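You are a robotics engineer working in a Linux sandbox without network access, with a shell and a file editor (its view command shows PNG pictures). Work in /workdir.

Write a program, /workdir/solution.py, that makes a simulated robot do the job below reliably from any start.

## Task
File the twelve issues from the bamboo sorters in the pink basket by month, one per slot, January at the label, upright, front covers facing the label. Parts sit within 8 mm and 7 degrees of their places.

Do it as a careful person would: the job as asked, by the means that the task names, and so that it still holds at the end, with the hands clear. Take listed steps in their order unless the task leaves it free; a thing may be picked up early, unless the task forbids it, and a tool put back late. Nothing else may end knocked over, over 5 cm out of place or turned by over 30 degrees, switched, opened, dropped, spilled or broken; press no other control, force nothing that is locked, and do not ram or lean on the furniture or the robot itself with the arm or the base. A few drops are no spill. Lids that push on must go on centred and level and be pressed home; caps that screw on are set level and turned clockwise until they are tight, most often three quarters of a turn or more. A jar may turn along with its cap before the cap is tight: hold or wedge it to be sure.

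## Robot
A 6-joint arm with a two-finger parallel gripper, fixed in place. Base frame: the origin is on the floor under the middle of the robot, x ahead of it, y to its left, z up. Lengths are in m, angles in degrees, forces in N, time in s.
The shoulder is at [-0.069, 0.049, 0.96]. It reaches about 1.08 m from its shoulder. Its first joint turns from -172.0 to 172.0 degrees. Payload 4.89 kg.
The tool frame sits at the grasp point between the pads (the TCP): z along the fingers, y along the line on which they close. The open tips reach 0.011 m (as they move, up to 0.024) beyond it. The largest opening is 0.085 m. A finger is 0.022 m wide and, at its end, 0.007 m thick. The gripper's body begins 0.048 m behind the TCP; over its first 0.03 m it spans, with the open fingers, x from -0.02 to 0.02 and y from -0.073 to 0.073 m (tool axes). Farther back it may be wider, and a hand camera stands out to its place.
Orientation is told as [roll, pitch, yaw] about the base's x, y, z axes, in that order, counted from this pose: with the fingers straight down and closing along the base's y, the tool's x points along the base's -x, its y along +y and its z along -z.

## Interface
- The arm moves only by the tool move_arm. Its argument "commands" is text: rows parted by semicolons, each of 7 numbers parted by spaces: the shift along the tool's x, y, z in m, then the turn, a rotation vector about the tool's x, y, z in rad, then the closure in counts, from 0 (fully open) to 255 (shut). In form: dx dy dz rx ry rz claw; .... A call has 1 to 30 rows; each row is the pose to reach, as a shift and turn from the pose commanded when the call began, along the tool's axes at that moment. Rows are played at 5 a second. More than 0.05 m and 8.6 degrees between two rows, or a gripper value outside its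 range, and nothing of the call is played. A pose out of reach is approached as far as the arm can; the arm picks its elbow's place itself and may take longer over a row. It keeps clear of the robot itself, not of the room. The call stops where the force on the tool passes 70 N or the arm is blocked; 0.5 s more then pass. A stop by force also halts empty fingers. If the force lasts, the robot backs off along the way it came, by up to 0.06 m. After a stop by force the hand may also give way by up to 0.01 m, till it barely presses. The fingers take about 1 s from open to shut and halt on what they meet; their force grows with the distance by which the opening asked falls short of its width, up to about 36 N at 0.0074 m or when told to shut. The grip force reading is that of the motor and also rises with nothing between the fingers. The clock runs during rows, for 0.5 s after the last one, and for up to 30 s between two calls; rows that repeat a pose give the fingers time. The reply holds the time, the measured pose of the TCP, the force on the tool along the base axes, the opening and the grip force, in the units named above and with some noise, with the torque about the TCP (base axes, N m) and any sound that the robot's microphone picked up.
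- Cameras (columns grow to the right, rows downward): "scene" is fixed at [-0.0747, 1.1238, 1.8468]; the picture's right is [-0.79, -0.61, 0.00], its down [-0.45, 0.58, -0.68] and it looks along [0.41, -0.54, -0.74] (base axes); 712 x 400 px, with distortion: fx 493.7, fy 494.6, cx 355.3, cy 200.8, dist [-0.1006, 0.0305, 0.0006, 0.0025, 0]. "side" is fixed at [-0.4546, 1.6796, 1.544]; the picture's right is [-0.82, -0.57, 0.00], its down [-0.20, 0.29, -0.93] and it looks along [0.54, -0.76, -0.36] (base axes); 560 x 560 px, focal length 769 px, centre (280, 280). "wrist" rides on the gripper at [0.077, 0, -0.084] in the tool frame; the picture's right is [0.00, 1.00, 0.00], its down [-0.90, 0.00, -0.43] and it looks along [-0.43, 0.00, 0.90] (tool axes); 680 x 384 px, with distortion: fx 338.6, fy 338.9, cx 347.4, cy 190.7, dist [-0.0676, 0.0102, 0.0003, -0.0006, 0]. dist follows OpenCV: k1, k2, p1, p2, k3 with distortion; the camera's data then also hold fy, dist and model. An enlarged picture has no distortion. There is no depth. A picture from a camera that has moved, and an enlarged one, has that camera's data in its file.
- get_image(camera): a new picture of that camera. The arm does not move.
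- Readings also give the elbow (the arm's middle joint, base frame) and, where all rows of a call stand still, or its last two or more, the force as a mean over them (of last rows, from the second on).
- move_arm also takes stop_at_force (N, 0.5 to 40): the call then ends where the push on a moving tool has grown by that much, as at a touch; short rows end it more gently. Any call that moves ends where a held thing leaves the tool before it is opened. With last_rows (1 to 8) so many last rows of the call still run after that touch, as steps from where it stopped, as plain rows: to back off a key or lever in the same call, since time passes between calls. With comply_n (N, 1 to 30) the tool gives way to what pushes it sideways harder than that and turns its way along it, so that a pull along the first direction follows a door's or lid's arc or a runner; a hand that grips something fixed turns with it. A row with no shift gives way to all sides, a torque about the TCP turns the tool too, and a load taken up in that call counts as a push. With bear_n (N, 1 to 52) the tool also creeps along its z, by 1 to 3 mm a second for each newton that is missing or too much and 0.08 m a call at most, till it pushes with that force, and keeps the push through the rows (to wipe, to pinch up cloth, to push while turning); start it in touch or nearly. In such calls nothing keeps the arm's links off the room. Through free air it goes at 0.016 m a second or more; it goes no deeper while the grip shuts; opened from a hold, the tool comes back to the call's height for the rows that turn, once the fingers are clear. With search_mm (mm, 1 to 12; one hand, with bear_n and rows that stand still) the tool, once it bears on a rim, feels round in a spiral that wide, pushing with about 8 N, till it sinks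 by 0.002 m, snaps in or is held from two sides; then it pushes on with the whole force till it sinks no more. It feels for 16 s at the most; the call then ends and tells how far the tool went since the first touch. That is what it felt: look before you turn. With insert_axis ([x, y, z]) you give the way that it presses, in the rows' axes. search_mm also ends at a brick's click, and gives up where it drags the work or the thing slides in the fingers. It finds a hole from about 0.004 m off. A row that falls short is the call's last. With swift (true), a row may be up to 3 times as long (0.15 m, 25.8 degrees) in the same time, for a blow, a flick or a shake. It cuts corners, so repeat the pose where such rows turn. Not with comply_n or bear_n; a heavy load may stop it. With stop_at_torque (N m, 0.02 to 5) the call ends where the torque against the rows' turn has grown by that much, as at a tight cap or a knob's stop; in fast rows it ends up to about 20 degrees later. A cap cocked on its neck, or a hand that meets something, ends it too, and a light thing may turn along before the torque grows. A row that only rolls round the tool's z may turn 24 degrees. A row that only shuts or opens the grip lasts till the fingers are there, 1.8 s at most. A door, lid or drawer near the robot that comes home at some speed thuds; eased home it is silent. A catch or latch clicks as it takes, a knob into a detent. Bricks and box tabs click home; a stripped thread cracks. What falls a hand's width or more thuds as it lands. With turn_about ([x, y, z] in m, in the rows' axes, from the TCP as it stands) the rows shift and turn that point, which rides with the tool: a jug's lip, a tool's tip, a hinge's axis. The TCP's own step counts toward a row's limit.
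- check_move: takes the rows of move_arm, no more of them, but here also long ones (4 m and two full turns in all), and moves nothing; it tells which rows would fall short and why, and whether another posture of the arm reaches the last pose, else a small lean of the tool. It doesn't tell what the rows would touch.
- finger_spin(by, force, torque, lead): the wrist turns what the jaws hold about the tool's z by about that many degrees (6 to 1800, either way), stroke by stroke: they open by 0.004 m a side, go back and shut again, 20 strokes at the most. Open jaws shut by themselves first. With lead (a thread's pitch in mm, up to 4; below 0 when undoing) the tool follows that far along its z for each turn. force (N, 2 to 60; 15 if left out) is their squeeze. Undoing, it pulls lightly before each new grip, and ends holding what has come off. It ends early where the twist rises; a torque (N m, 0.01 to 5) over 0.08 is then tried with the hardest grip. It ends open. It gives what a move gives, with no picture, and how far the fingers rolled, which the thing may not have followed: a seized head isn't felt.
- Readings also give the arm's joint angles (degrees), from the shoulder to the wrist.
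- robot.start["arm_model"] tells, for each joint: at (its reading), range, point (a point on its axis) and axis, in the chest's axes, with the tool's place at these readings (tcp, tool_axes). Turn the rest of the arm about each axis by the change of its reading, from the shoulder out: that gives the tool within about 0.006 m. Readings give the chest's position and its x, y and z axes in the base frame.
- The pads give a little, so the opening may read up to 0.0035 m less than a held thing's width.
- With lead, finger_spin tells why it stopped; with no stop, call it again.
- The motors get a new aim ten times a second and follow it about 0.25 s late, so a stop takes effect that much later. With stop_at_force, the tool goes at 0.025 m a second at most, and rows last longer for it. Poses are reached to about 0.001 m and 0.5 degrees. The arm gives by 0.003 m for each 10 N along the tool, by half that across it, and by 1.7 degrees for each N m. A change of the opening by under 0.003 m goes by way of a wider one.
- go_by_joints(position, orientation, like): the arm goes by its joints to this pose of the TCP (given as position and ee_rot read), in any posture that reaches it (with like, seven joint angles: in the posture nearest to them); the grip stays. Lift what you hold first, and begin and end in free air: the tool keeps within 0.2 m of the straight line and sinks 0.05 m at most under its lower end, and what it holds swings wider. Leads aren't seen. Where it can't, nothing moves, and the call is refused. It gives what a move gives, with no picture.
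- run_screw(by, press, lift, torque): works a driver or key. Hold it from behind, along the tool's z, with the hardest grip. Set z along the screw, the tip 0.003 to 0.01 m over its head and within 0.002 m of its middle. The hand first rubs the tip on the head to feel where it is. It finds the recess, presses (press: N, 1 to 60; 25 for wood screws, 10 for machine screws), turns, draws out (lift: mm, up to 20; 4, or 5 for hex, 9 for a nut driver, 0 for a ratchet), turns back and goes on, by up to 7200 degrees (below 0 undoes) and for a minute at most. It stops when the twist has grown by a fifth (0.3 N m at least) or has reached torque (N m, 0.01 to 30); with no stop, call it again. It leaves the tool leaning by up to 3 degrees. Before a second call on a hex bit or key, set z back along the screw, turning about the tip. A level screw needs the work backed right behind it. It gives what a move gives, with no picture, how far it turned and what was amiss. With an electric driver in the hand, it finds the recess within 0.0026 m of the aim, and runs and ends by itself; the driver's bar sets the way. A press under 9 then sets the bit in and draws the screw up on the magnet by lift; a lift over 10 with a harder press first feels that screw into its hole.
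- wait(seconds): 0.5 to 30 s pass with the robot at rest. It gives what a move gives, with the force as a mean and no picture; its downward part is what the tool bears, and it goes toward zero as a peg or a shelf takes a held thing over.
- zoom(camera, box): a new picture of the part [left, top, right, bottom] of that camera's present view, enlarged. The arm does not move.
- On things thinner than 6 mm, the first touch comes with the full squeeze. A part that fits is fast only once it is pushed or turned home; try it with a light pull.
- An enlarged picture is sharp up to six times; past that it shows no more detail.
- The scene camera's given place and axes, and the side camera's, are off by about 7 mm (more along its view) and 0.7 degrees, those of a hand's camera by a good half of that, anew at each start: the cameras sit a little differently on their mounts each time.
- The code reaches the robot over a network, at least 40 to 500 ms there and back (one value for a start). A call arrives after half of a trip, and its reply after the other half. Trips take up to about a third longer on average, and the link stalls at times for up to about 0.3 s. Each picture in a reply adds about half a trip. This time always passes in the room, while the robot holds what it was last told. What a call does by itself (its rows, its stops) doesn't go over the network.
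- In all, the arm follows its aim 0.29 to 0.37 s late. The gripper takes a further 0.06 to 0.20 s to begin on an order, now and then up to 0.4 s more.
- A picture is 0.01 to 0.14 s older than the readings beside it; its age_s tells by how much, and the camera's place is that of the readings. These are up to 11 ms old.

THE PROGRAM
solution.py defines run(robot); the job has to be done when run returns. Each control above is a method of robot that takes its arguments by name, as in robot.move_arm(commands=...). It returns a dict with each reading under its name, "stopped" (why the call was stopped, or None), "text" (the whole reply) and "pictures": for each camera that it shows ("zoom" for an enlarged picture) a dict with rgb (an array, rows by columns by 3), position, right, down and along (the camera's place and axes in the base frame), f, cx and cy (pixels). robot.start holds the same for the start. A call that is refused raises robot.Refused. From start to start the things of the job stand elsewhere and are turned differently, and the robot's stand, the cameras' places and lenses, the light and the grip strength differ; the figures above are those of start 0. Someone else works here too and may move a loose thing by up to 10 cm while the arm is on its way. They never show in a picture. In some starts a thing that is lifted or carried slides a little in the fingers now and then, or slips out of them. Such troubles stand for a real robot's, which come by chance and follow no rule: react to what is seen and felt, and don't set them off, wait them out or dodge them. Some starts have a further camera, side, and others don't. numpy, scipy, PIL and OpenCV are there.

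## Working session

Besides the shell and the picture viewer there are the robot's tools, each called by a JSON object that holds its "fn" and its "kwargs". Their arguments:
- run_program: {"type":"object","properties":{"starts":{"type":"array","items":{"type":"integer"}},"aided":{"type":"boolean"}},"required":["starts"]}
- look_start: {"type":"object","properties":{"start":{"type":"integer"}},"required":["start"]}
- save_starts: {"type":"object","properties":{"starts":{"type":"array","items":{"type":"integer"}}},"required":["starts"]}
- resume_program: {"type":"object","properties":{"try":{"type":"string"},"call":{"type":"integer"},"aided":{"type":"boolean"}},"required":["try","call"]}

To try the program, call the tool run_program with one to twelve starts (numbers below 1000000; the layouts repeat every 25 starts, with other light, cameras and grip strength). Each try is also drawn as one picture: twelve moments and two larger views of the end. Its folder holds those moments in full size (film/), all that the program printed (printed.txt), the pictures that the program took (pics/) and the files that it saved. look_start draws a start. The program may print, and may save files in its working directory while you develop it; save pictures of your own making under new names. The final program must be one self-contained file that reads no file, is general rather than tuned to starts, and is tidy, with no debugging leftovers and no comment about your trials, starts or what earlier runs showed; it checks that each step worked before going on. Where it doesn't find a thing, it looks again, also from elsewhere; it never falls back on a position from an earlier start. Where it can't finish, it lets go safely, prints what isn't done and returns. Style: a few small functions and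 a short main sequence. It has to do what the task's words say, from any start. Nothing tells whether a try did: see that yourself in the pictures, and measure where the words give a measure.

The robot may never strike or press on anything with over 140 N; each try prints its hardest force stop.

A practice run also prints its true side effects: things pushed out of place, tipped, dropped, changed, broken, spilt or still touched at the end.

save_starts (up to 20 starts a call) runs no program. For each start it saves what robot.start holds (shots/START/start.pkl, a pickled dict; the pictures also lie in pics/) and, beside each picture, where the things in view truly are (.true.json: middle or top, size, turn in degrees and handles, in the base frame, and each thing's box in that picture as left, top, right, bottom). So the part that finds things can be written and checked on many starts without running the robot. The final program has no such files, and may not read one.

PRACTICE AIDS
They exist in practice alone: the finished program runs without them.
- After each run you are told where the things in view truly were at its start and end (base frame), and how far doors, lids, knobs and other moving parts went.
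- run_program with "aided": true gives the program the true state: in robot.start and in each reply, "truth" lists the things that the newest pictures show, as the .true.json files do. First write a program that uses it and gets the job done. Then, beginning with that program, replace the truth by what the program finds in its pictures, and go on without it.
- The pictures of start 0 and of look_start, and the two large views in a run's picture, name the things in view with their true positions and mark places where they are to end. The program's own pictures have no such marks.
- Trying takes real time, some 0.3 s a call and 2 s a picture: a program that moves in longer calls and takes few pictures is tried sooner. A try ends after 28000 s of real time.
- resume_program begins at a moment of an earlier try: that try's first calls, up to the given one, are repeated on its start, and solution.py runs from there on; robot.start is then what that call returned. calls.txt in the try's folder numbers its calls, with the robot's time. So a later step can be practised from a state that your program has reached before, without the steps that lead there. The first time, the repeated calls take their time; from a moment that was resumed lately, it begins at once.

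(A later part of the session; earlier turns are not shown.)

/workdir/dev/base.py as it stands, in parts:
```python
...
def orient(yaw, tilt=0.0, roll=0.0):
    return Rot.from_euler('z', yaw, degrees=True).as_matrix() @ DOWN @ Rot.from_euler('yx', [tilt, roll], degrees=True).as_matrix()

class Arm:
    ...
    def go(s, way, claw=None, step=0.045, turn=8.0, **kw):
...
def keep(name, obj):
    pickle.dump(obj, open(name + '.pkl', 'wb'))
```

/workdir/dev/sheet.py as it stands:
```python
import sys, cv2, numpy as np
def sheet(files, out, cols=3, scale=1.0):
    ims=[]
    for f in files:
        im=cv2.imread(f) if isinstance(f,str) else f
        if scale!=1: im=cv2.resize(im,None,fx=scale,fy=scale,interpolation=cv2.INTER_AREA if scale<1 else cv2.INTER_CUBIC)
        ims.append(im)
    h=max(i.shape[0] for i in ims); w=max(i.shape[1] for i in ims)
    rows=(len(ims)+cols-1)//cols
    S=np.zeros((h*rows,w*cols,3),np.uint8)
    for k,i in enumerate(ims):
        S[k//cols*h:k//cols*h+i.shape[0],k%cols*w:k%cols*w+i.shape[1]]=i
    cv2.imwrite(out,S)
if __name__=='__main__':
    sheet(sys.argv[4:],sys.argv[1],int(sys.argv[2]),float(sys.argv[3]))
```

```bash
cd /workdir; cat >> dev/base.py <<'E'

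SHOTS = []
def snap(robot, cam='wrist', box=None):
    r = robot.zoom(camera=cam, box=box) if box is not None else robot.get_image(camera=cam)
    SHOTS.append(r); keep('shots', SHOTS)
    return r
E
cat > dev/e1.py <<'E'
def run(robot):
    a = Arm(robot)
    things = robot.start['truth']
    b = [t for t in things if t['name'] == 'slotted basket'][0]
    c = np.array(b['centre']); yaw = b['yaw']
    u = np.array([np.cos(np.radians(yaw + 90)), np.sin(np.radians(yaw + 90)), 0])
    v = np.array([np.cos(np.radians(yaw)), np.sin(np.radians(yaw)), 0])
    r = a.go([(a.p + [0, 0, 0.15], a.R)])
    Z = np.array([0, 0, 1.0])
    g = c * [1, 1, 0]
    a.go([(g - 0.25 * u + 1.2 * Z, orient(yaw + 90))]); print(snap(robot)['text'])
    a.go([(g - 0.28 * u + 0.9 * Z, orient(yaw + 90, -25))]); snap(robot)
    print(snap(robot, box=[200, 50, 500, 300])['text'])
    a.go([(g - 0.25 * u + 1.2 * Z, orient(yaw + 90))])
    a.go([(g + 0.02 * u + 1.05 * Z, orient(yaw + 90, 15))]); snap(robot)
    snap(robot, box=[200, 50, 500, 300])
    a.go([(g - 0.02 * u + 1.1 * Z, orient(yaw + 90, -25))]); snap(robot)
    a.go([(g - 0.25 * u + 1.2 * Z + 0.3 * v, orient(yaw + 90))]); snap(robot)
    a.go([(g - 0.30 * u + 1.0 * Z + 0.3 * v, orient(yaw + 90, -25))]); snap(robot)
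    a.go([(g - 0.25 * u + 1.2 * Z + 0.3 * v, orient(yaw + 90))])
    a.go([(g - 0.05 * u + 1.1 * Z + 0.3 * v, orient(yaw + 90))]); snap(robot)
    a.go([(g - 0.05 * u + 1.1 * Z - 0.3 * v, orient(yaw + 90))]); snap(robot)
    a.go([(g - 0.30 * u + 1.1 * Z - 0.3 * v, orient(yaw + 90, -25))])
    a.go([(g - 0.30 * u + 1.0 * Z - 0.3 * v, orient(yaw + 90, -25))]); snap(robot)
    snap(robot, 'scene', [220, 170, 380, 300])
E
cat dev/base.py dev/e1.py > solution.py
```

```text
(no output)
```

{"fn": "run_program", "kwargs": {"starts": [0], "aided": true}}

```text
start 0: the program ran to its end; ended at 35 s after 25 calls; force stops 0; side effects: none; picture: runs/004_start0/film.png
truly, at the start (base frame, m): slotted basket middle [0.552, 0.54, 0.769], turned -42.0 degrees; monthly issue middle [0.234, 0.66, 0.87], turned -41.0 degrees; monthly issue middle [0.258, 0.683, 0.87], turned -41.0 degrees; monthly issue middle [0.281, 0.709, 0.87], turned 139.0 degrees; monthly issue middle [0.301, 0.736, 0.87], turned 139.0 degrees; monthly issue middle [0.328, 0.758, 0.87], turned -41.0 degrees; monthly issue middle [0.348, 0.786, 0.87], turned -41.0 degrees; monthly issue middle [0.628, 0.243, 0.87], turned -49.0 degrees; monthly issue middle [0.654, 0.265, 0.87], turned -49.0 degrees; monthly issue middle [0.684, 0.283, 0.87], turned 131.0 degrees; monthly issue middle [0.709, 0.306, 0.87], turned -49.0 degrees; monthly issue middle [0.735, 0.328, 0.87], turned -49.0 degrees; monthly issue middle [0.759, 0.352, 0.87], turned -49.0 degrees
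truly, at the end (base frame, m): slotted basket middle [0.552, 0.54, 0.769], turned -42.0 degrees; monthly issue middle [0.234, 0.66, 0.87], turned -41.0 degrees; monthly issue middle [0.258, 0.683, 0.87], turned -41.0 degrees; monthly issue middle [0.281, 0.709, 0.87], turned 139.0 degrees; monthly issue middle [0.301, 0.736, 0.87], turned 139.0 degrees; monthly issue middle [0.328, 0.758, 0.87], turned -41.0 degrees; monthly issue middle [0.348, 0.786, 0.87], turned -41.0 degrees; monthly issue middle [0.628, 0.243, 0.87], turned -49.0 degrees; monthly issue middle [0.654, 0.265, 0.87], turned -49.0 degrees; monthly issue middle [0.684, 0.283, 0.87], turned 131.0 degrees; monthly issue middle [0.709, 0.306, 0.87], turned -49.0 degrees; monthly issue middle [0.735, 0.328, 0.87], turned -49.0 degrees; monthly issue middle [0.759, 0.352, 0.87], turned -49.0 degrees; bamboo sorter middle [0.294, 0.724, 0.757], turned -41.0 degrees
at [0.0793 0.4256 1.2064] err [-1.  -1.1  1.5] [0.1, -0.1, 0.0] [69.2, -11.1, 0.0, 90.4, 79.4, 90.0, 69.2] [-0.5, -0.4, 0.1] 0.0852
at [0.3847 0.3542 1.2   ] err [ 0.1  2.1 -0.3] [0.0, -0.1, 48.0] [31.5, -3.4, 0.0, 85.0, 81.7, 90.0, -16.5] [0.7, 0.0, 0.1] 0.0852
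taken
at [0.3646 0.3319 0.9   ] err [-1.6  0.4 -0.8] [0.1, -25.0, 48.2] [24.8, -2.3, 0.0, 143.5, 164.2, 80.3, -21.4] [0.4, 0.7, -0.2] 0.0852
1.50 times; it has an f, cx and cy of its own
at [0.3847 0.3542 1.2   ] err [1.3 1.3 0.1] [0.1, -0.2, 48.2] [31.3, -3.4, 0.0, 84.9, 81.7, 89.8, -16.9] [-0.5, 0.1, 1.1] 0.0852
at [0.5654 0.5549 1.05  ] err [0.5 0.9 1.6] [0.2, 14.8, 48.2] [38.2, 48.9, 0.0, 30.7, 64.9, 92.4, -9.7] [-0.4, 0.3, -0.2] 0.0852
at [0.5386 0.5251 1.1   ] err [ 0.7 -0.2  0.2] [-0.1, -24.9, 48.0] [34.8, 16.6, 0.0, 86.6, 127.5, 84.6, -12.0] [0.6, -0.4, -0.2] 0.0852
at [0.6077 0.1535 1.2   ] err [-3.1 -1.5  0.1] [0.0, 0.0, 47.8] [1.9, 8.4, 0.0, 72.6, 81.0, 90.0, -45.9] [-0.1, 0.0, 0.8] 0.0852
at [0.5742 0.1163 1.    ] err [-1.7  0.2  1. ] [0.1, -25.0, 47.9] [-12.3, -2.2, 0.0, 120.7, 131.5, 68.5, -57.7] [-1.1, -0.8, -0.2] 0.0852
at [0.6077 0.1535 1.2   ] err [-2.9 -1.1  1.4] [0.0, 0.0, 48.0] [1.9, 8.5, 0.0, 72.2, 80.7, 90.0, -46.1] [1.3, 0.0, 0.8] 0.0852
at [0.7415 0.3021 1.1   ] err [0.6 1.8 0.9] [0.1, 0.2, 48.0] [13.7, 35.3, 0.0, 49.4, 84.4, 90.0, -34.3] [0.4, 0.5, -0.2] 0.0852
at [0.2956 0.7036 1.1   ] err [ 1.3 -0.5 -1.2] [-0.1, 0.0, 48.0] [61.0, 34.3, 0.0, 51.4, 85.6, 90.1, 13.0] [-0.1, 0.0, 0.2] 0.0852
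at [0.1283 0.5178 1.1   ] err [ 1.6 -2.3  1.4] [0.0, -25.0, 48.1] [72.0, -7.1, 0.0, 112.0, 128.0, 99.8, 21.8] [-0.6, -0.2, 0.4] 0.0852
at [0.1283 0.5178 1.    ] err [-0.3 -0.5  0.1] [0.0, -25.0, 48.1] [72.3, -0.8, 0.0, 122.3, 144.6, 100.0, 22.2] [0.4, -0.6, 0.0] 0.0852
```

```bash
cd /workdir; ls runs/004_start0 runs/004_start0/pics; cat runs/004_start0/calls.txt | cut -c1-150; python3 dev/sheet.py view/a.png 3 1 $(ls runs/004_start0/pics/*.png | grep -v 000_)
```

```text
runs/004_start0:
calls.txt
film
film.png
pics
printed.txt
shots.pkl
solution.py

runs/004_start0/pics:
000_scene.json
000_scene.png
000_side.json
000_side.png
000_wrist.json
000_wrist.png
003_wrist.json
003_wrist.png
006_wrist.json
006_wrist.png
007_zoom.json
007_zoom.png
011_wrist.json
011_wrist.png
012_zoom.json
012_zoom.png
014_wrist.json
014_wrist.png
017_wrist.json
017_wrist.png
019_wrist.json
019_wrist.png
023_wrist.json
023_wrist.png
025_wrist.json
025_wrist.png
029_wrist.json
029_wrist.png
030_zoom.json
030_zoom.png
1 1.6 s move_arm
2 4.7 s move_arm
3 4.9 s get_image
4 7.4 s move_arm
5 7.6 s get_image
6 7.9 s zoom
7 11.1 s move_arm
8 14.2 s move_arm
9 14.4 s get_image
10 14.8 s zoom
11 16.8 s move_arm
12 17.1 s get_image
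13 19.8 s move_arm
14 20.0 s get_image
15 22.0 s move_arm
16 22.2 s get_image
17 24.3 s move_arm
18 26.1 s move_arm
19 26.3 s get_image
20 30.1 s move_arm
21 30.3 s get_image
22 33.0 s move_arm
23 34.4 s move_arm
24 34.6 s get_image
25 35.0 s zoom
```

View /workdir/view/a.png

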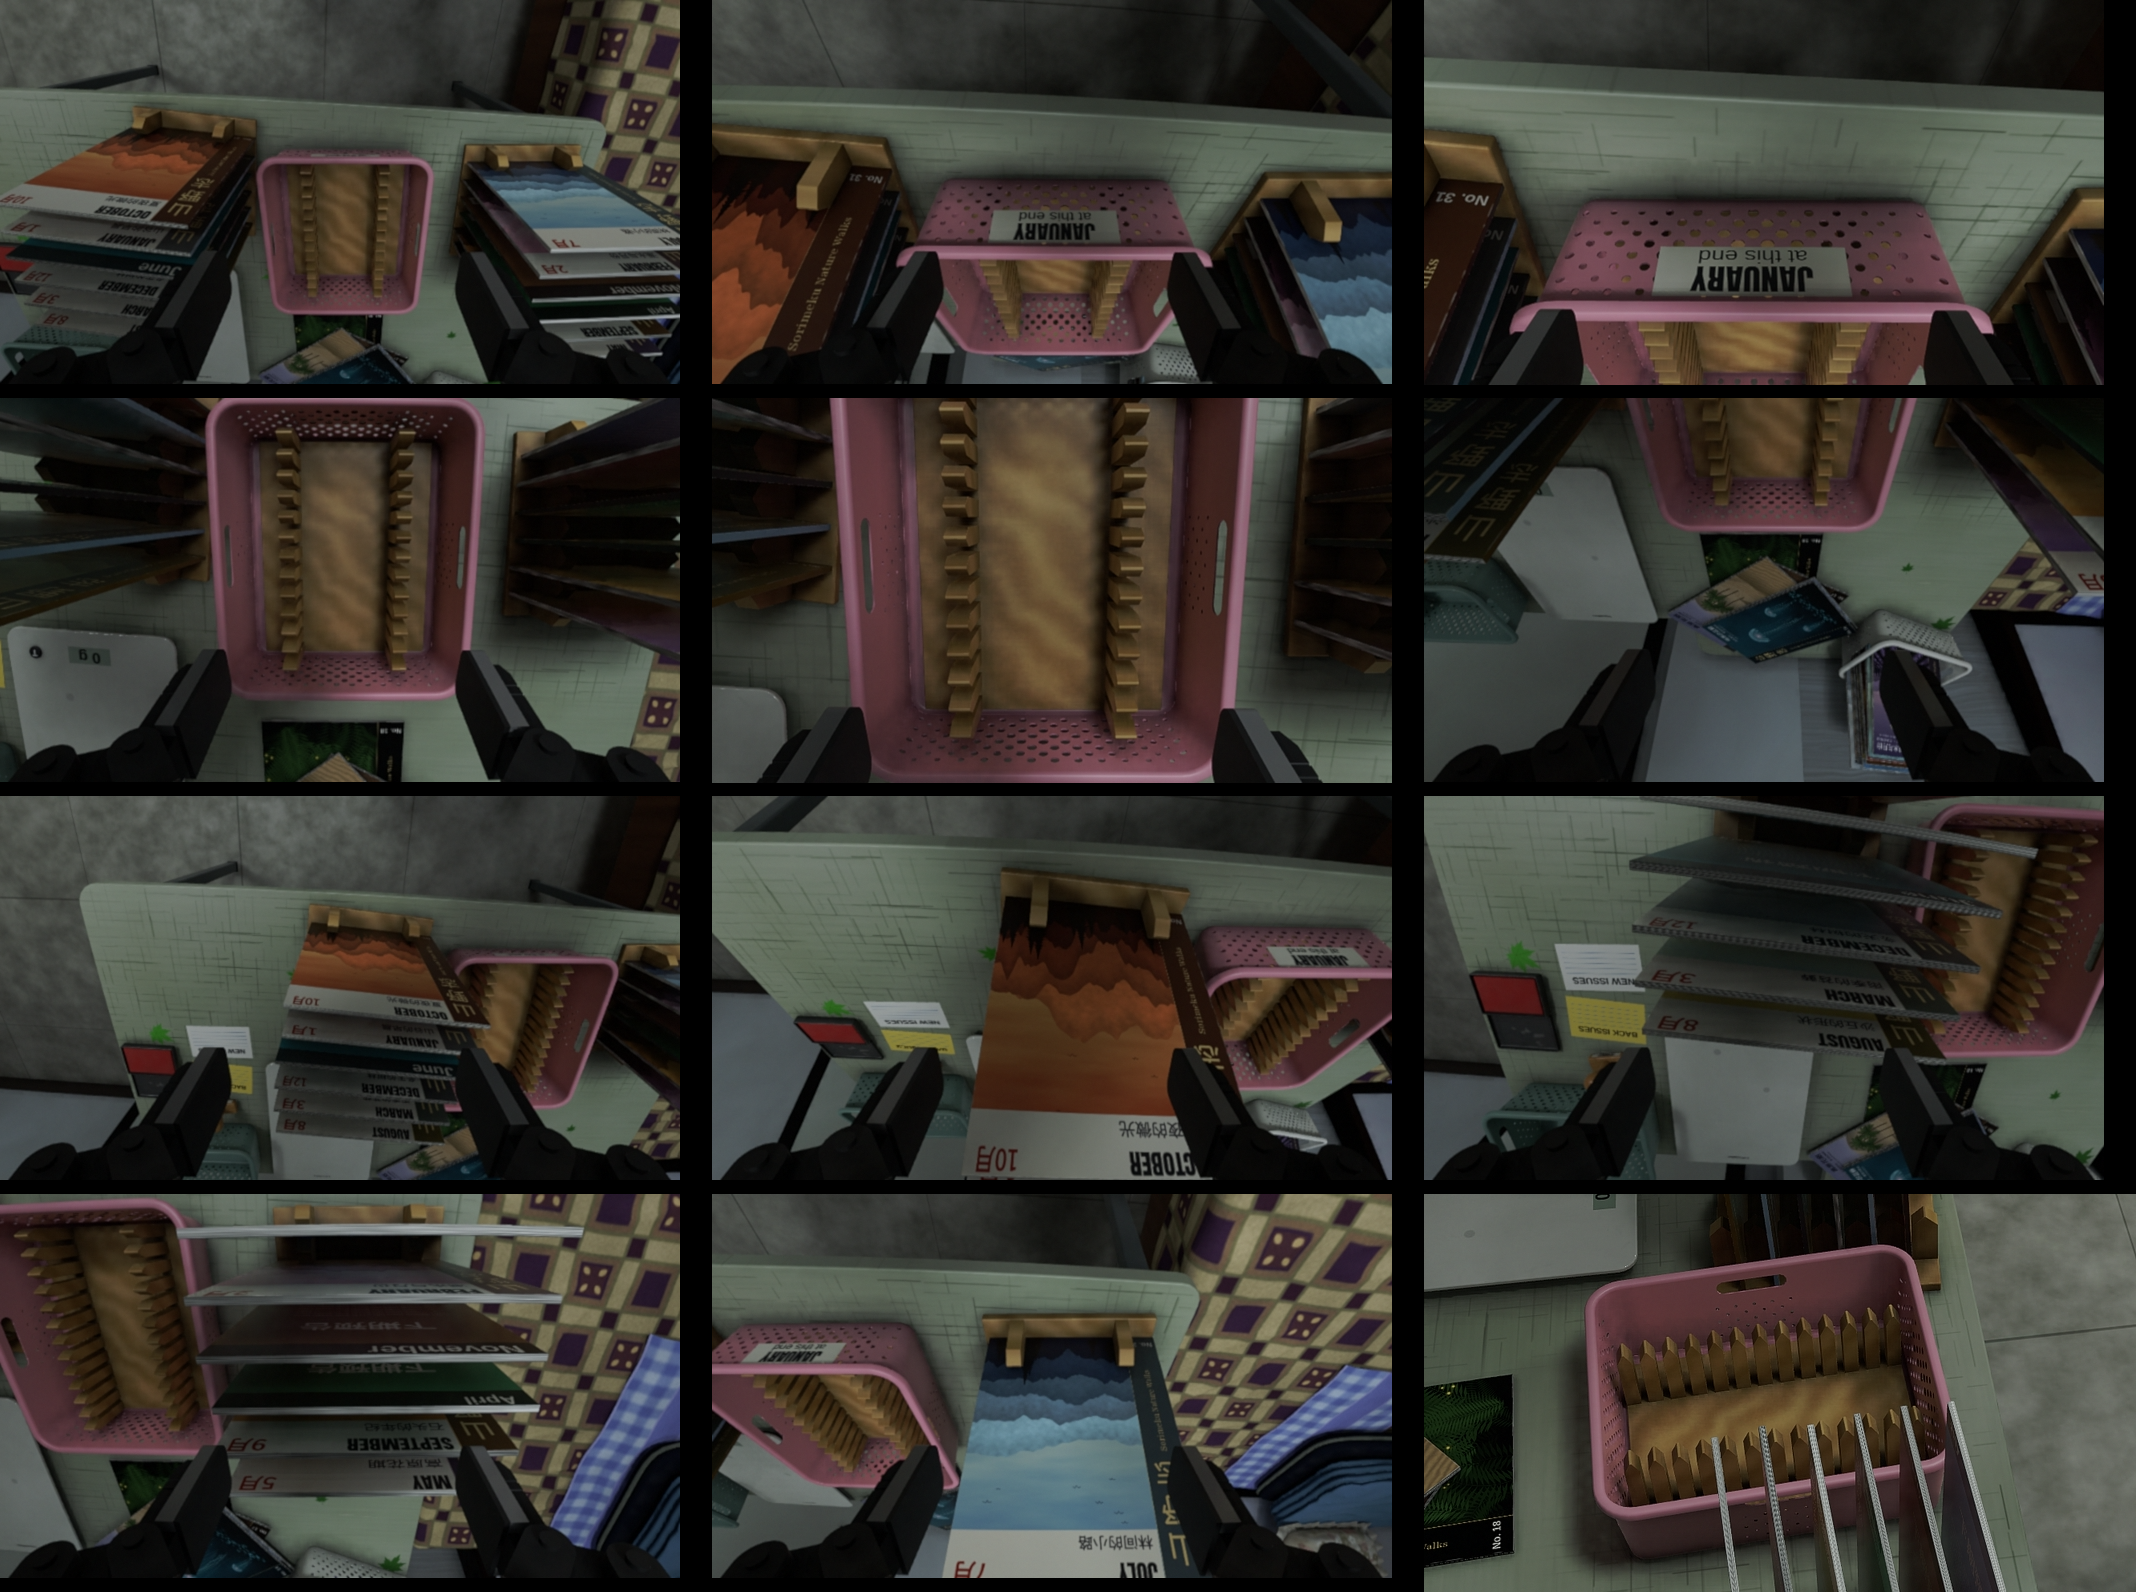

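```bash
cd /workdir; cat > dev/e2.py <<'E'
CAM = np.array([0.077, 0, -0.084])
def cam_at(a, eye, yaw, tilt):
    R = orient(yaw, tilt)
    a.go([(eye - R @ CAM, R)])
    a.r.wait(seconds=0.5)

def box(robot, pic, P, k):
    d = P - pic['position']
    x = pic['f'] * (d @ pic['right']) / (d @ pic['along']) + pic['cx']
    y = pic['f'] * (d @ pic['down']) / (d @ pic['along']) + pic['cy']
    w, h = 340 / k, 192 / k
    x = np.clip(x, w, 680 - w); y = np.clip(y, h, 384 - h)
    return [int(x - w), int(y - h), int(x + w), int(y + h)]

def run(robot):
    a = Arm(robot)
    things = robot.start['truth']
    b = [t for t in things if t['name'] == 'slotted basket'][0]
    c = np.array(b['centre']); yaw = b['yaw']
    u = np.array([np.cos(np.radians(yaw + 90)), np.sin(np.radians(yaw + 90)), 0])
    v = np.array([np.cos(np.radians(yaw)), np.sin(np.radians(yaw)), 0])
    a.go([(a.p + [0, 0, 0.15], a.R)])
    Z = np.array([0, 0, 1.0])
    g = c * [1, 1, 0]
    cam_at(a, g - 0.22 * u + 1.22 * Z, yaw + 90, 0); p = snap(robot)['pictures']['wrist']; snap(robot, box=box(robot, p, c, 1.5))
    cam_at(a, g - 0.12 * u + 1.14 * Z, yaw + 90, 8); p = snap(robot)['pictures']['wrist']; snap(robot, box=box(robot, p, c, 1.3))
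    cam_at(a, g - 0.08 * v - 0.05 * u + 1.14 * Z, yaw, 5); p = snap(robot)['pictures']['wrist']; snap(robot, box=box(robot, p, c, 1.5))
    cam_at(a, g - 0.12 * v - 0.05 * u + 1.05 * Z, yaw, 0); p = snap(robot)['pictures']['wrist']
    snap(robot, box=box(robot, p, c + 0.06 * v - 0.05 * u, 4))
    snap(robot, box=box(robot, p, c + 0.06 * v - 0.05 * u, 2))
    cam_at(a, g - 0.08 * v - 0.05 * u + 1.14 * Z, yaw, 5)
    cam_at(a, g - 0.12 * u + 1.14 * Z, yaw + 90, 8)
    cam_at(a, g + 0.08 * v - 0.05 * u + 1.14 * Z, yaw + 180, 5); p = snap(robot)['pictures']['wrist']; snap(robot, box=box(robot, p, c, 1.5))
    for k in (120, 180, 200, 220, 230, 255):
        a.go([(a.p, a.R)] * 3, claw=k)
        print(k, a.last['finger_gap'], a.last['grip_force'])
    snap(robot)
    for cam in ('scene', 'side'):
        p = snap(robot, cam)['pictures'][cam]
        d = a.p - p['position']
        x = p['f'] * (d @ p['right']) / (d @ p['along']) + p['cx']; y = p['f'] * (d @ p['down']) / (d @ p['along']) + p['cy']
        snap(robot, cam, [int(x - 50), int(y - 80), int(x + 50), int(y + 20)])
E
cat dev/base.py dev/e2.py > solution.py
```

```text
(no output)
```

{"fn": "run_program", "kwargs": {"starts": [7], "aided": true}}

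```text
start 7: the program ran to its end; ended at 39 s after 37 calls; force stops 0; side effects: none; picture: runs/005_start7/film.png
truly, at the start (base frame, m): slotted basket middle [0.483, 0.512, 0.769], turned -44.0 degrees; monthly issue middle [0.201, 0.622, 0.87], turned -49.0 degrees; monthly issue middle [0.229, 0.642, 0.87], turned -49.0 degrees; monthly issue middle [0.254, 0.664, 0.87], turned 131.0 degrees; monthly issue middle [0.278, 0.689, 0.87], turned 131.0 degrees; monthly issue middle [0.308, 0.706, 0.87], turned -49.0 degrees; monthly issue middle [0.332, 0.731, 0.87], turned -49.0 degrees; monthly issue middle [0.58, 0.239, 0.87], turned -44.0 degrees; monthly issue middle [0.604, 0.263, 0.87], turned -44.0 degrees; monthly issue middle [0.632, 0.284, 0.87], turned 136.0 degrees; monthly issue middle [0.655, 0.308, 0.87], turned -44.0 degrees; monthly issue middle [0.679, 0.332, 0.87], turned -44.0 degrees; monthly issue middle [0.701, 0.359, 0.87], turned -44.0 degrees; bamboo sorter middle [0.27, 0.678, 0.757], turned -49.0 degrees
truly, at the end (base frame, m): slotted basket middle [0.483, 0.512, 0.769], turned -44.0 degrees; monthly issue middle [0.201, 0.622, 0.87], turned -49.0 degrees; monthly issue middle [0.229, 0.642, 0.87], turned -49.0 degrees; monthly issue middle [0.254, 0.664, 0.87], turned 131.0 degrees; monthly issue middle [0.278, 0.689, 0.87], turned 131.0 degrees; monthly issue middle [0.308, 0.706, 0.87], turned -49.0 degrees; monthly issue middle [0.332, 0.731, 0.87], turned -49.0 degrees; monthly issue middle [0.58, 0.239, 0.87], turned -44.0 degrees; monthly issue middle [0.604, 0.263, 0.87], turned -44.0 degrees; monthly issue middle [0.632, 0.284, 0.87], turned 136.0 degrees; monthly issue middle [0.655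, 0.308, 0.87], turned -44.0 degrees; monthly issue middle [0.679, 0.332, 0.87], turned -44.0 degrees; monthly issue middle [0.701, 0.359, 0.87], turned -44.0 degrees; bamboo sorter middle [0.639, 0.295, 0.757], turned -44.0 degrees; bamboo sorter middle [0.27, 0.678, 0.757], turned -49.0 degrees
at [0.3252 0.5321 1.2276] err [-1.5  0.6 -0.6] [0.0, 0.0, 0.0] [50.6, 13.4, 0.0, 62.5, 76.0, 90.0, 50.6] [0.2, -0.2, -0.6] 0.0851
at [0.3837 0.4091 1.136 ] err [-0.4 -0.2 -0.7] [-0.1, -0.1, 46.1] [36.8, 1.6, 0.0, 89.6, 91.2, 90.1, -9.3] [0.1, 0.0, -0.8] 0.0851
at [0.4445 0.4721 1.0461] err [-0.8  0.9 -0.5] [-0.1, 7.9, 45.9] [38.7, 19.5, 0.0, 79.6, 91.3, 91.1, -7.2] [0.3, -1.2, 1.0] 0.0851
at [0.4406 0.4834 1.0496] err [-0.  -0.2 -0.2] [-0.1, 4.9, -43.9] [37.2, 15.6, 0.0, 85.7, 100.5, 85.2, 81.1] [-0.2, -0.5, 0.7] 0.0851
at [0.4173 0.5059 0.966 ] err [ 0.1 -0.1 -1.2] [-0.2, -0.1, -44.0] [42.3, 19.9, 0.0, 93.0, 112.7, 90.1, 86.3] [0.2, -0.4, -0.3] 0.0851
at [0.4406 0.4834 1.0496] err [ 0.4 -0.2 -0.6] [0.1, 5.2, -43.9] [37.1, 15.6, 0.0, 85.9, 100.7, 84.8, 81.0] [1.4, 0.3, -1.3] 0.0851
at [0.4445 0.4721 1.0461] err [-0.8 -0.2  0.2] [0.1, 7.8, 45.9] [38.5, 19.3, 0.0, 79.7, 91.3, 90.9, -7.3] [-0.3, 0.4, -0.2] 0.0851
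at [0.4559 0.4687 1.0496] err [ 0.7 -0.5 -0.5] [-0.2, 4.9, 135.9] [39.1, 15.9, 0.0, 85.9, 102.5, 94.8, -96.9] [0.1, -0.6, 0.0] 0.0851
at [0.4559 0.4687 1.0496] err [ 0.6 -0.4 -0.4] [-0.2, 4.9, 135.8] [39.1, 15.9, 0.0, 85.9, 102.5, 94.8, -96.7] [-0.5, -0.6, 0.5] 0.0453
120 0.0453 0.1
at [0.4559 0.4687 1.0496] err [ 0.6 -0.4 -0.4] [-0.2, 4.9, 135.8] [39.1, 15.9, 0.0, 85.9, 102.5, 94.8, -96.7] [0.3, -0.4, 0.8] 0.0254
180 0.0254 0.1
at [0.4559 0.4687 1.0496] err [ 0.6 -0.4 -0.4] [-0.2, 4.9, 135.8] [39.1, 15.9, 0.0, 85.9, 102.5, 94.8, -96.7] [-0.3, 0.0, 0.2] 0.018
200 0.018 0.1
at [0.4559 0.4687 1.0496] err [ 0.6 -0.4 -0.4] [-0.2, 4.9, 135.8] [39.1, 15.9, 0.0, 85.9, 102.5, 94.8, -96.7] [0.4, 0.0, 0.3] 0.0113
220 0.0113 0.2
at [0.4559 0.4687 1.0496] err [ 0.6 -0.4 -0.4] [-0.2, 4.9, 135.8] [39.1, 15.9, 0.0, 85.9, 102.5, 94.8, -96.7] [1.2, -0.7, 0.4] 0.0079
230 0.0079 0.1
at [0.4559 0.4687 1.0496] err [ 0.6 -0.4 -0.4] [-0.2, 4.9, 135.8] [39.1, 15.9, 0.0, 85.9, 102.5, 94.8, -96.7] [0.2, 0.1, 0.4] 0.0
255 0.0 19.6
```

```bash
cd /workdir; ls runs/005_start7/pics/*zoom.png; python3 dev/sheet.py view/a.png 3 1 $(ls runs/005_start7/pics/*zoom.png | head -6) $(ls runs/005_start7/pics/*wrist.png | tail -1) $(ls runs/005_start7/pics/*zoom.png | tail -2)
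```

```text
runs/005_start7/pics/005_zoom.png
runs/005_start7/pics/010_zoom.png
runs/005_start7/pics/015_zoom.png
runs/005_start7/pics/019_zoom.png
runs/005_start7/pics/020_zoom.png
runs/005_start7/pics/030_zoom.png
runs/005_start7/pics/041_zoom.png
runs/005_start7/pics/043_zoom.png
```

View /workdir/view/a.png

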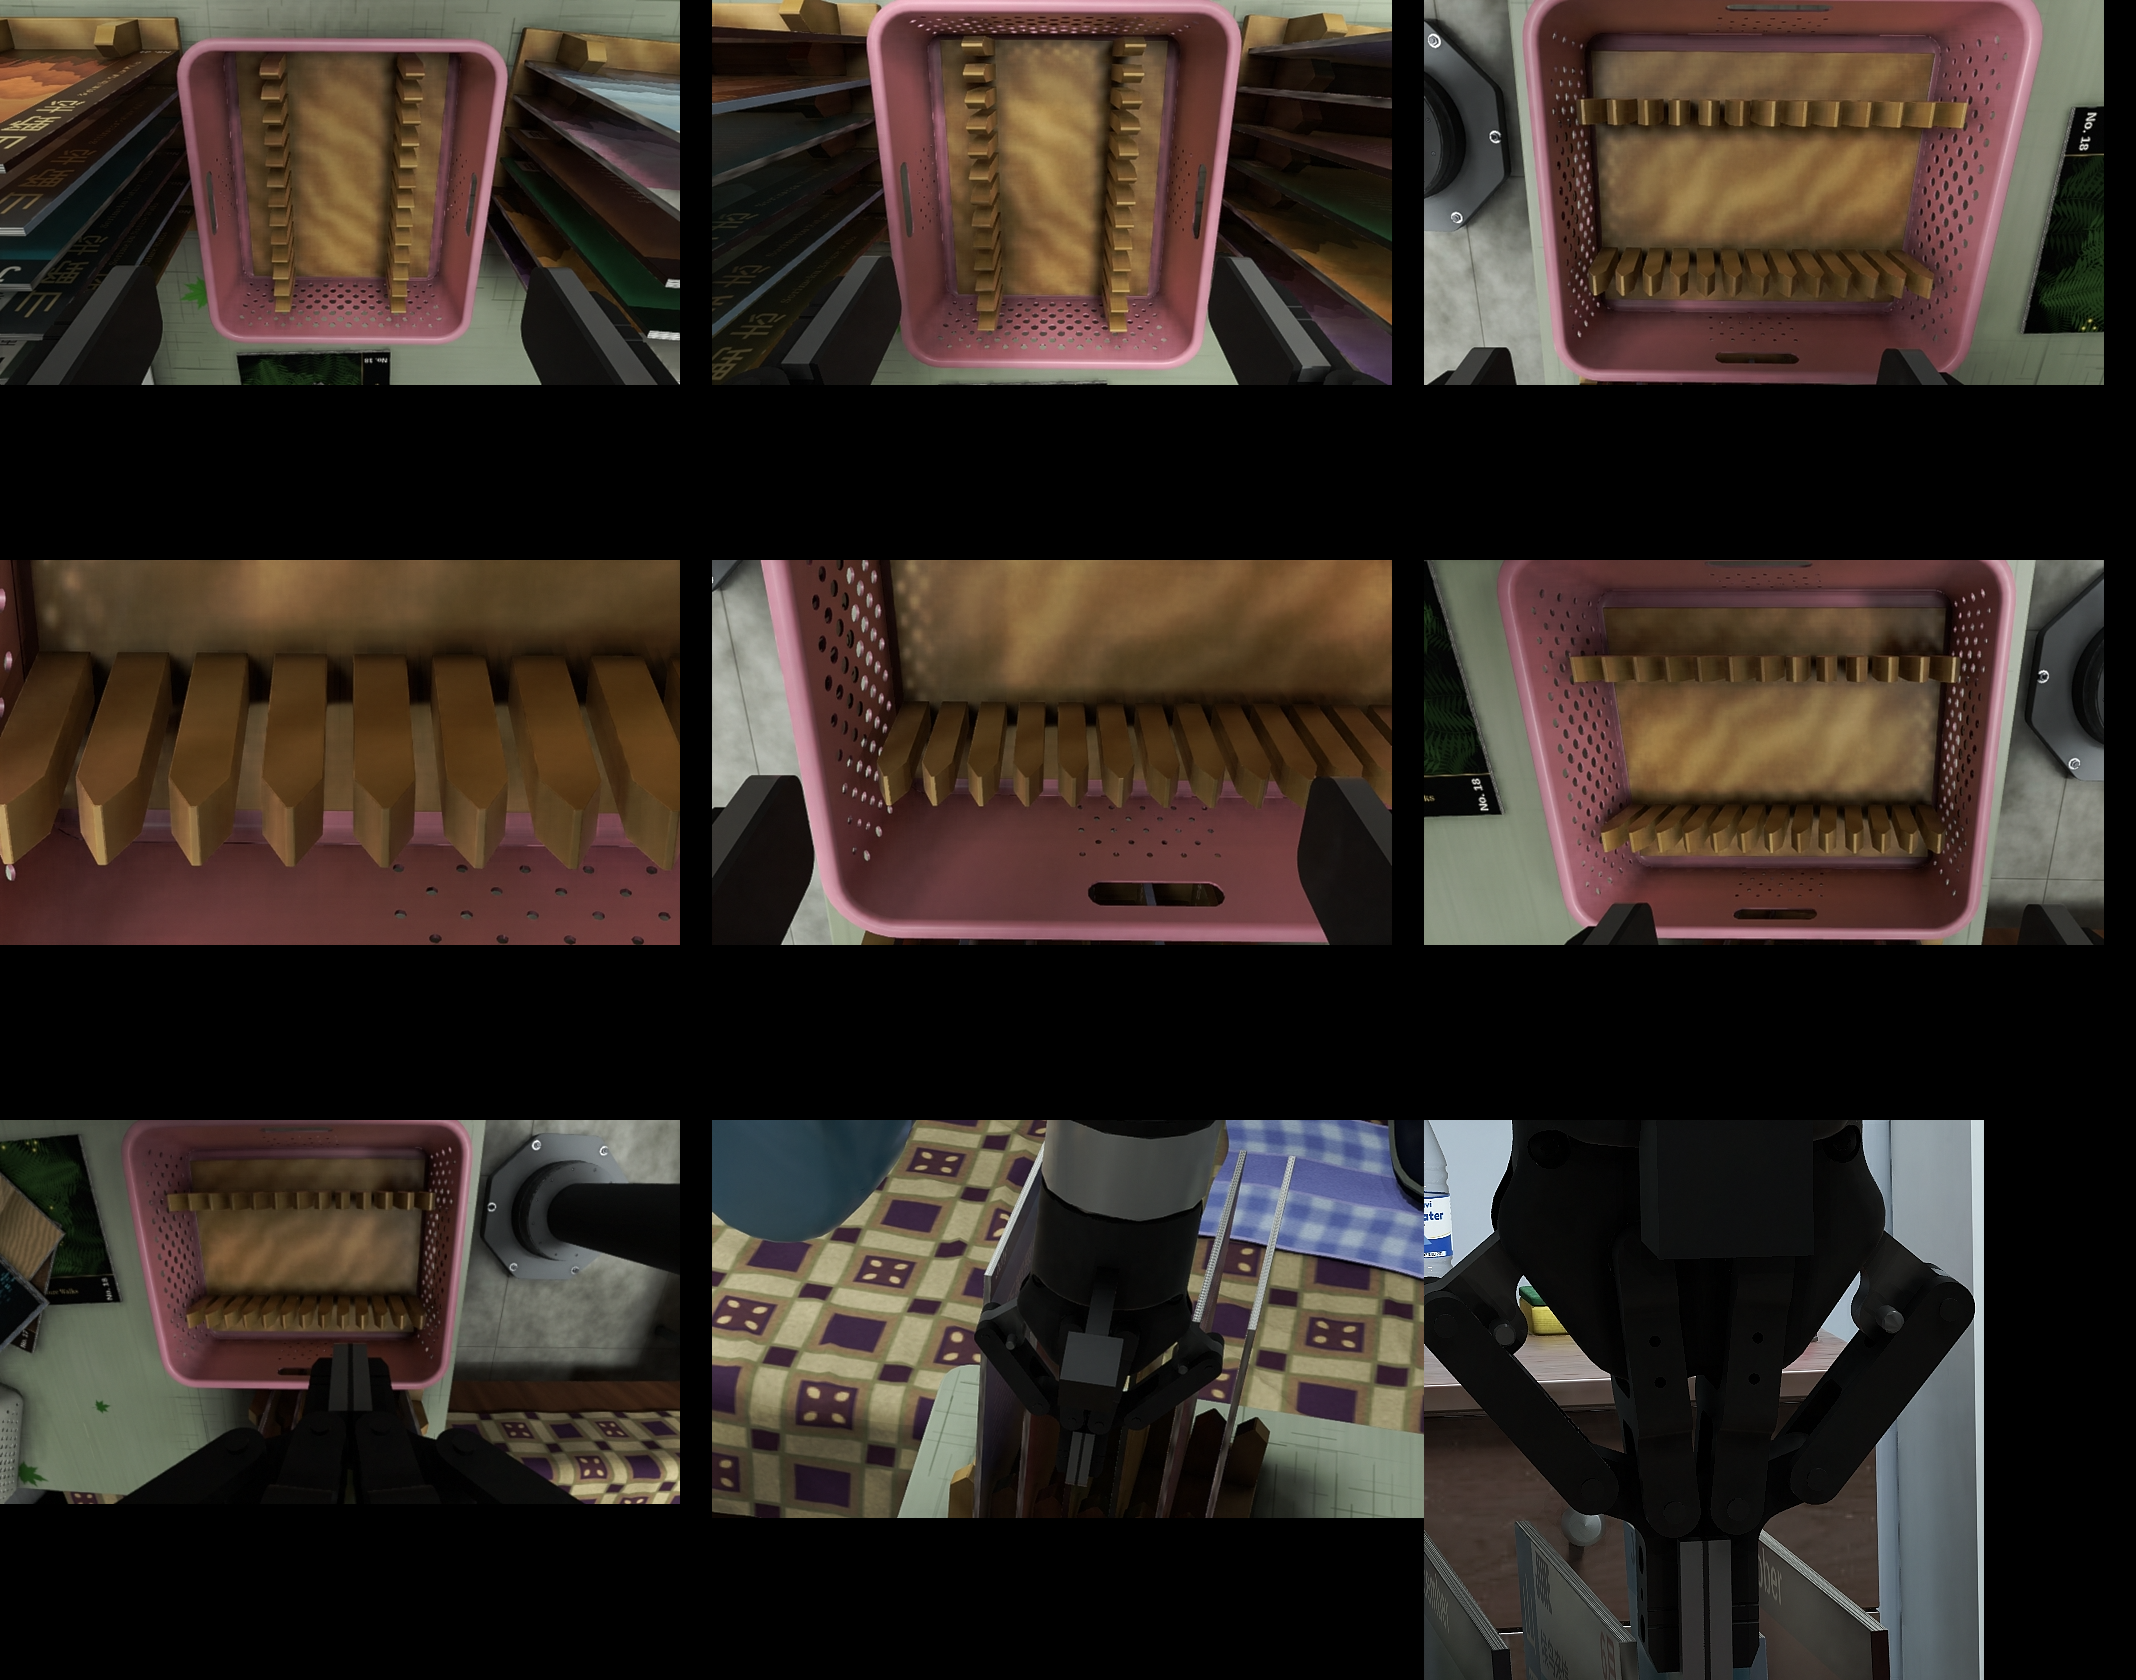

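```bash
cd /workdir; cat > dev/cam.py <<'E'
import numpy as np, cv2, pickle
from scipy.spatial.transform import Rotation as Rot
DOWN = np.diag([-1.0, 1.0, -1.0])
def tool_axes(ee_rot):
    return Rot.from_euler('xyz', ee_rot, degrees=True).as_matrix() @ DOWN
def project(pic, P):
    d = np.asarray(P, float) - pic['position']
    z = d @ pic['along']; x = d @ pic['right'] / z; y = d @ pic['down'] / z
    if 'dist' in pic:
        k1, k2, p1, p2, k3 = pic['dist']; r = x * x + y * y
        g = 1 + r * (k1 + r * (k2 + r * k3))
        x, y = x * g + 2 * p1 * x * y + p2 * (r + 2 * x * x), y * g + p1 * (r + 2 * y * y) + 2 * p2 * x * y
    return np.stack([pic['f'] * x + pic['cx'], pic.get('fy', pic['f']) * y + pic['cy']], -1)
def warp(pic, o, ex, ey, xs, ys):
    P = np.asarray(o) + xs[None, :, None] * np.asarray(ex) + ys[:, None, None] * np.asarray(ey)
    q = project(pic, P).astype(np.float32)
    return cv2.remap(pic['rgb'], q[..., 0], q[..., 1], cv2.INTER_CUBIC)
def load(d):
    return [(list(r['pictures'].values())[0], r) for r in pickle.load(open(d + '/shots.pkl', 'rb'))]
def save(f, rgb, gamma=1):
    cv2.imwrite(f, (255 * (np.clip(rgb, 0, 255) / 255.) ** gamma).astype(np.uint8)[..., ::-1] if rgb.ndim == 3 else np.clip(rgb,0,255).astype(np.uint8))
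def grid(im, xs, ys, step):
    im = im.copy()
    for x in np.arange(np.ceil(xs.min() / step), np.floor(xs.max() / step) + 1) * step:
        i = int(np.argmin(abs(xs - x))); im[::4, i] = (0, 255, 255); cv2.putText(im, '%d' % round(x * 1000), (i + 2, 12), 0, 0.4, (255, 255, 0))
    for y in np.arange(np.ceil(ys.min() / step), np.floor(ys.max() / step) + 1) * step:
        i = int(np.argmin(abs(ys - y))); im[i, ::4] = (0, 255, 255); cv2.putText(im, '%d' % round(y * 1000), (2, i - 2), 0, 0.4, (255, 255, 0))
    return im
E
cat > dev/m1.py <<'E'
import sys; sys.path.insert(0,'dev')
from cam import *
S=load('runs/005_start7')
for i,(p,r) in enumerate(S): print(i,p['rgb'].shape,p['f'],p['cx'],p['cy'],p['position'],list(r.keys()) if i<2 else '')
p,r=S[11]
w=S[10][1]
import json
R=np.array([[0,0,0]])
# finger profile in tool frame
q=dict(p); q['position']=np.array([0.077,0,-0.084]); q['right']=np.array([0,1.,0]); q['down']=np.array([-0.903,0,-0.4297]); q['along']=np.array([-0.4297,0,0.903])
xs=np.arange(-0.04,0.04,0.000125); ys=np.arange(-0.04,0.04,0.000125)
a=warp(q,[0.011,0,0],[0,1,0],[0,0,1],xs,ys)
a=(255*(a/255.)**0.45).astype(np.uint8)
b=cv2.resize((255*(S[15][0]['rgb']/255.)**0.5).astype(np.uint8),(640,640))
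save('view/a.png',np.hstack([grid(a,xs,ys,0.01),b]))
E
python3 dev/m1.py
```

```text
0 (384, 680, 3) 338.6 347.4 190.7 [0.3302 0.3536 1.2191] ['stopped', 'text', 'taken', 'truth', 'pictures']
1 (385, 680, 3) 488.4 337.7 189.0 [0.3302 0.3536 1.2191] ['stopped', 'text', '1.44 times; it has an f, cx and cy of its own', 'truth', 'pictures']
2 (384, 680, 3) 338.6 347.4 190.7 [0.3996 0.4261 1.1387] 
3 (385, 680, 3) 417.7 339.1 190.1 [0.3996 0.4261 1.1387] 
4 (384, 680, 3) 338.6 347.4 190.7 [0.3914 0.5304 1.1394] 
5 (385, 680, 3) 480.6 268.1 271.5 [0.3914 0.5304 1.1394] 
6 (384, 680, 3) 338.6 347.4 190.7 [0.363  0.5586 1.0483] 
7 (385, 680, 3) 1342.6 337.4 31.3 [0.363  0.5586 1.0483] 
8 (385, 680, 3) 658.8 338.2 111.4 [0.363  0.5586 1.0483] 
9 (384, 680, 3) 338.6 347.4 190.7 [0.5069 0.4193 1.1392] 
10 (385, 680, 3) 481.8 409.5 266.8 [0.5069 0.4193 1.1392] 
11 (384, 680, 3) 338.6 347.4 190.7 [0.5069 0.4193 1.1392] 
12 (400, 712, 3) 361.1 355.3 200.8 [0.8736 0.0893 1.5604] 
13 (398, 712, 3) 1407.1 139.4 474.7 [0.8736 0.0893 1.5604] 
14 (560, 560, 3) 644.4 280.0 280.0 [-0.0189  1.1307  1.1967] 
15 (560, 560, 3) 3608.4 705.6 884.8 [-0.0189  1.1307  1.1967] 
```

View /workdir/view/a.png

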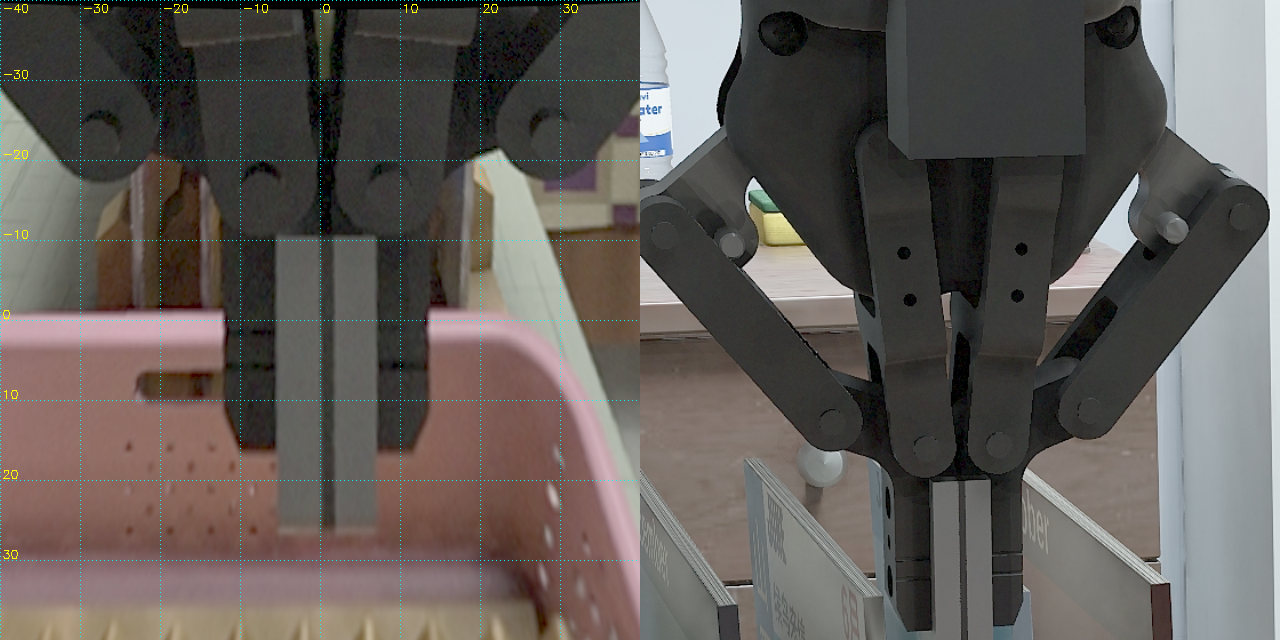

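```bash
cd /workdir; cat > dev/m2.py <<'E'
import sys; sys.path.insert(0,'dev')
from cam import *
S=load('runs/005_start7')
c=np.array([0.483,0.512,0]); y=np.radians(-44); v=np.array([np.cos(y),np.sin(y),0]); u=np.array([-v[1],v[0],0]); Z=np.array([0,0,1.])
xs=np.arange(-0.17,0.17,0.0005); ys=np.arange(-0.145,0.145,0.0005)
rows=[]
for z in (0.732,0.79):
    rows.append(np.hstack([grid((255*(warp(S[i][0],c+z*Z,u,v,xs,ys)/255.)**0.7).astype(np.uint8),xs,ys,0.02) for i in (3,5,10)]))
save('view/a.png',np.vstack(rows))
xs=np.arange(-0.14,0.14,0.0002); ys=np.arange(0.81,0.72,-0.0002)
save('view/b.png',np.vstack([grid((255*(warp(S[i][0],c+vv*v,u,Z,xs,ys)/255.)**0.7).astype(np.uint8),xs,ys,0.01) for i,vv in ((7,0.052),(10,-0.052))]))
E
python3 dev/m2.py
```

```text
(no output)
```

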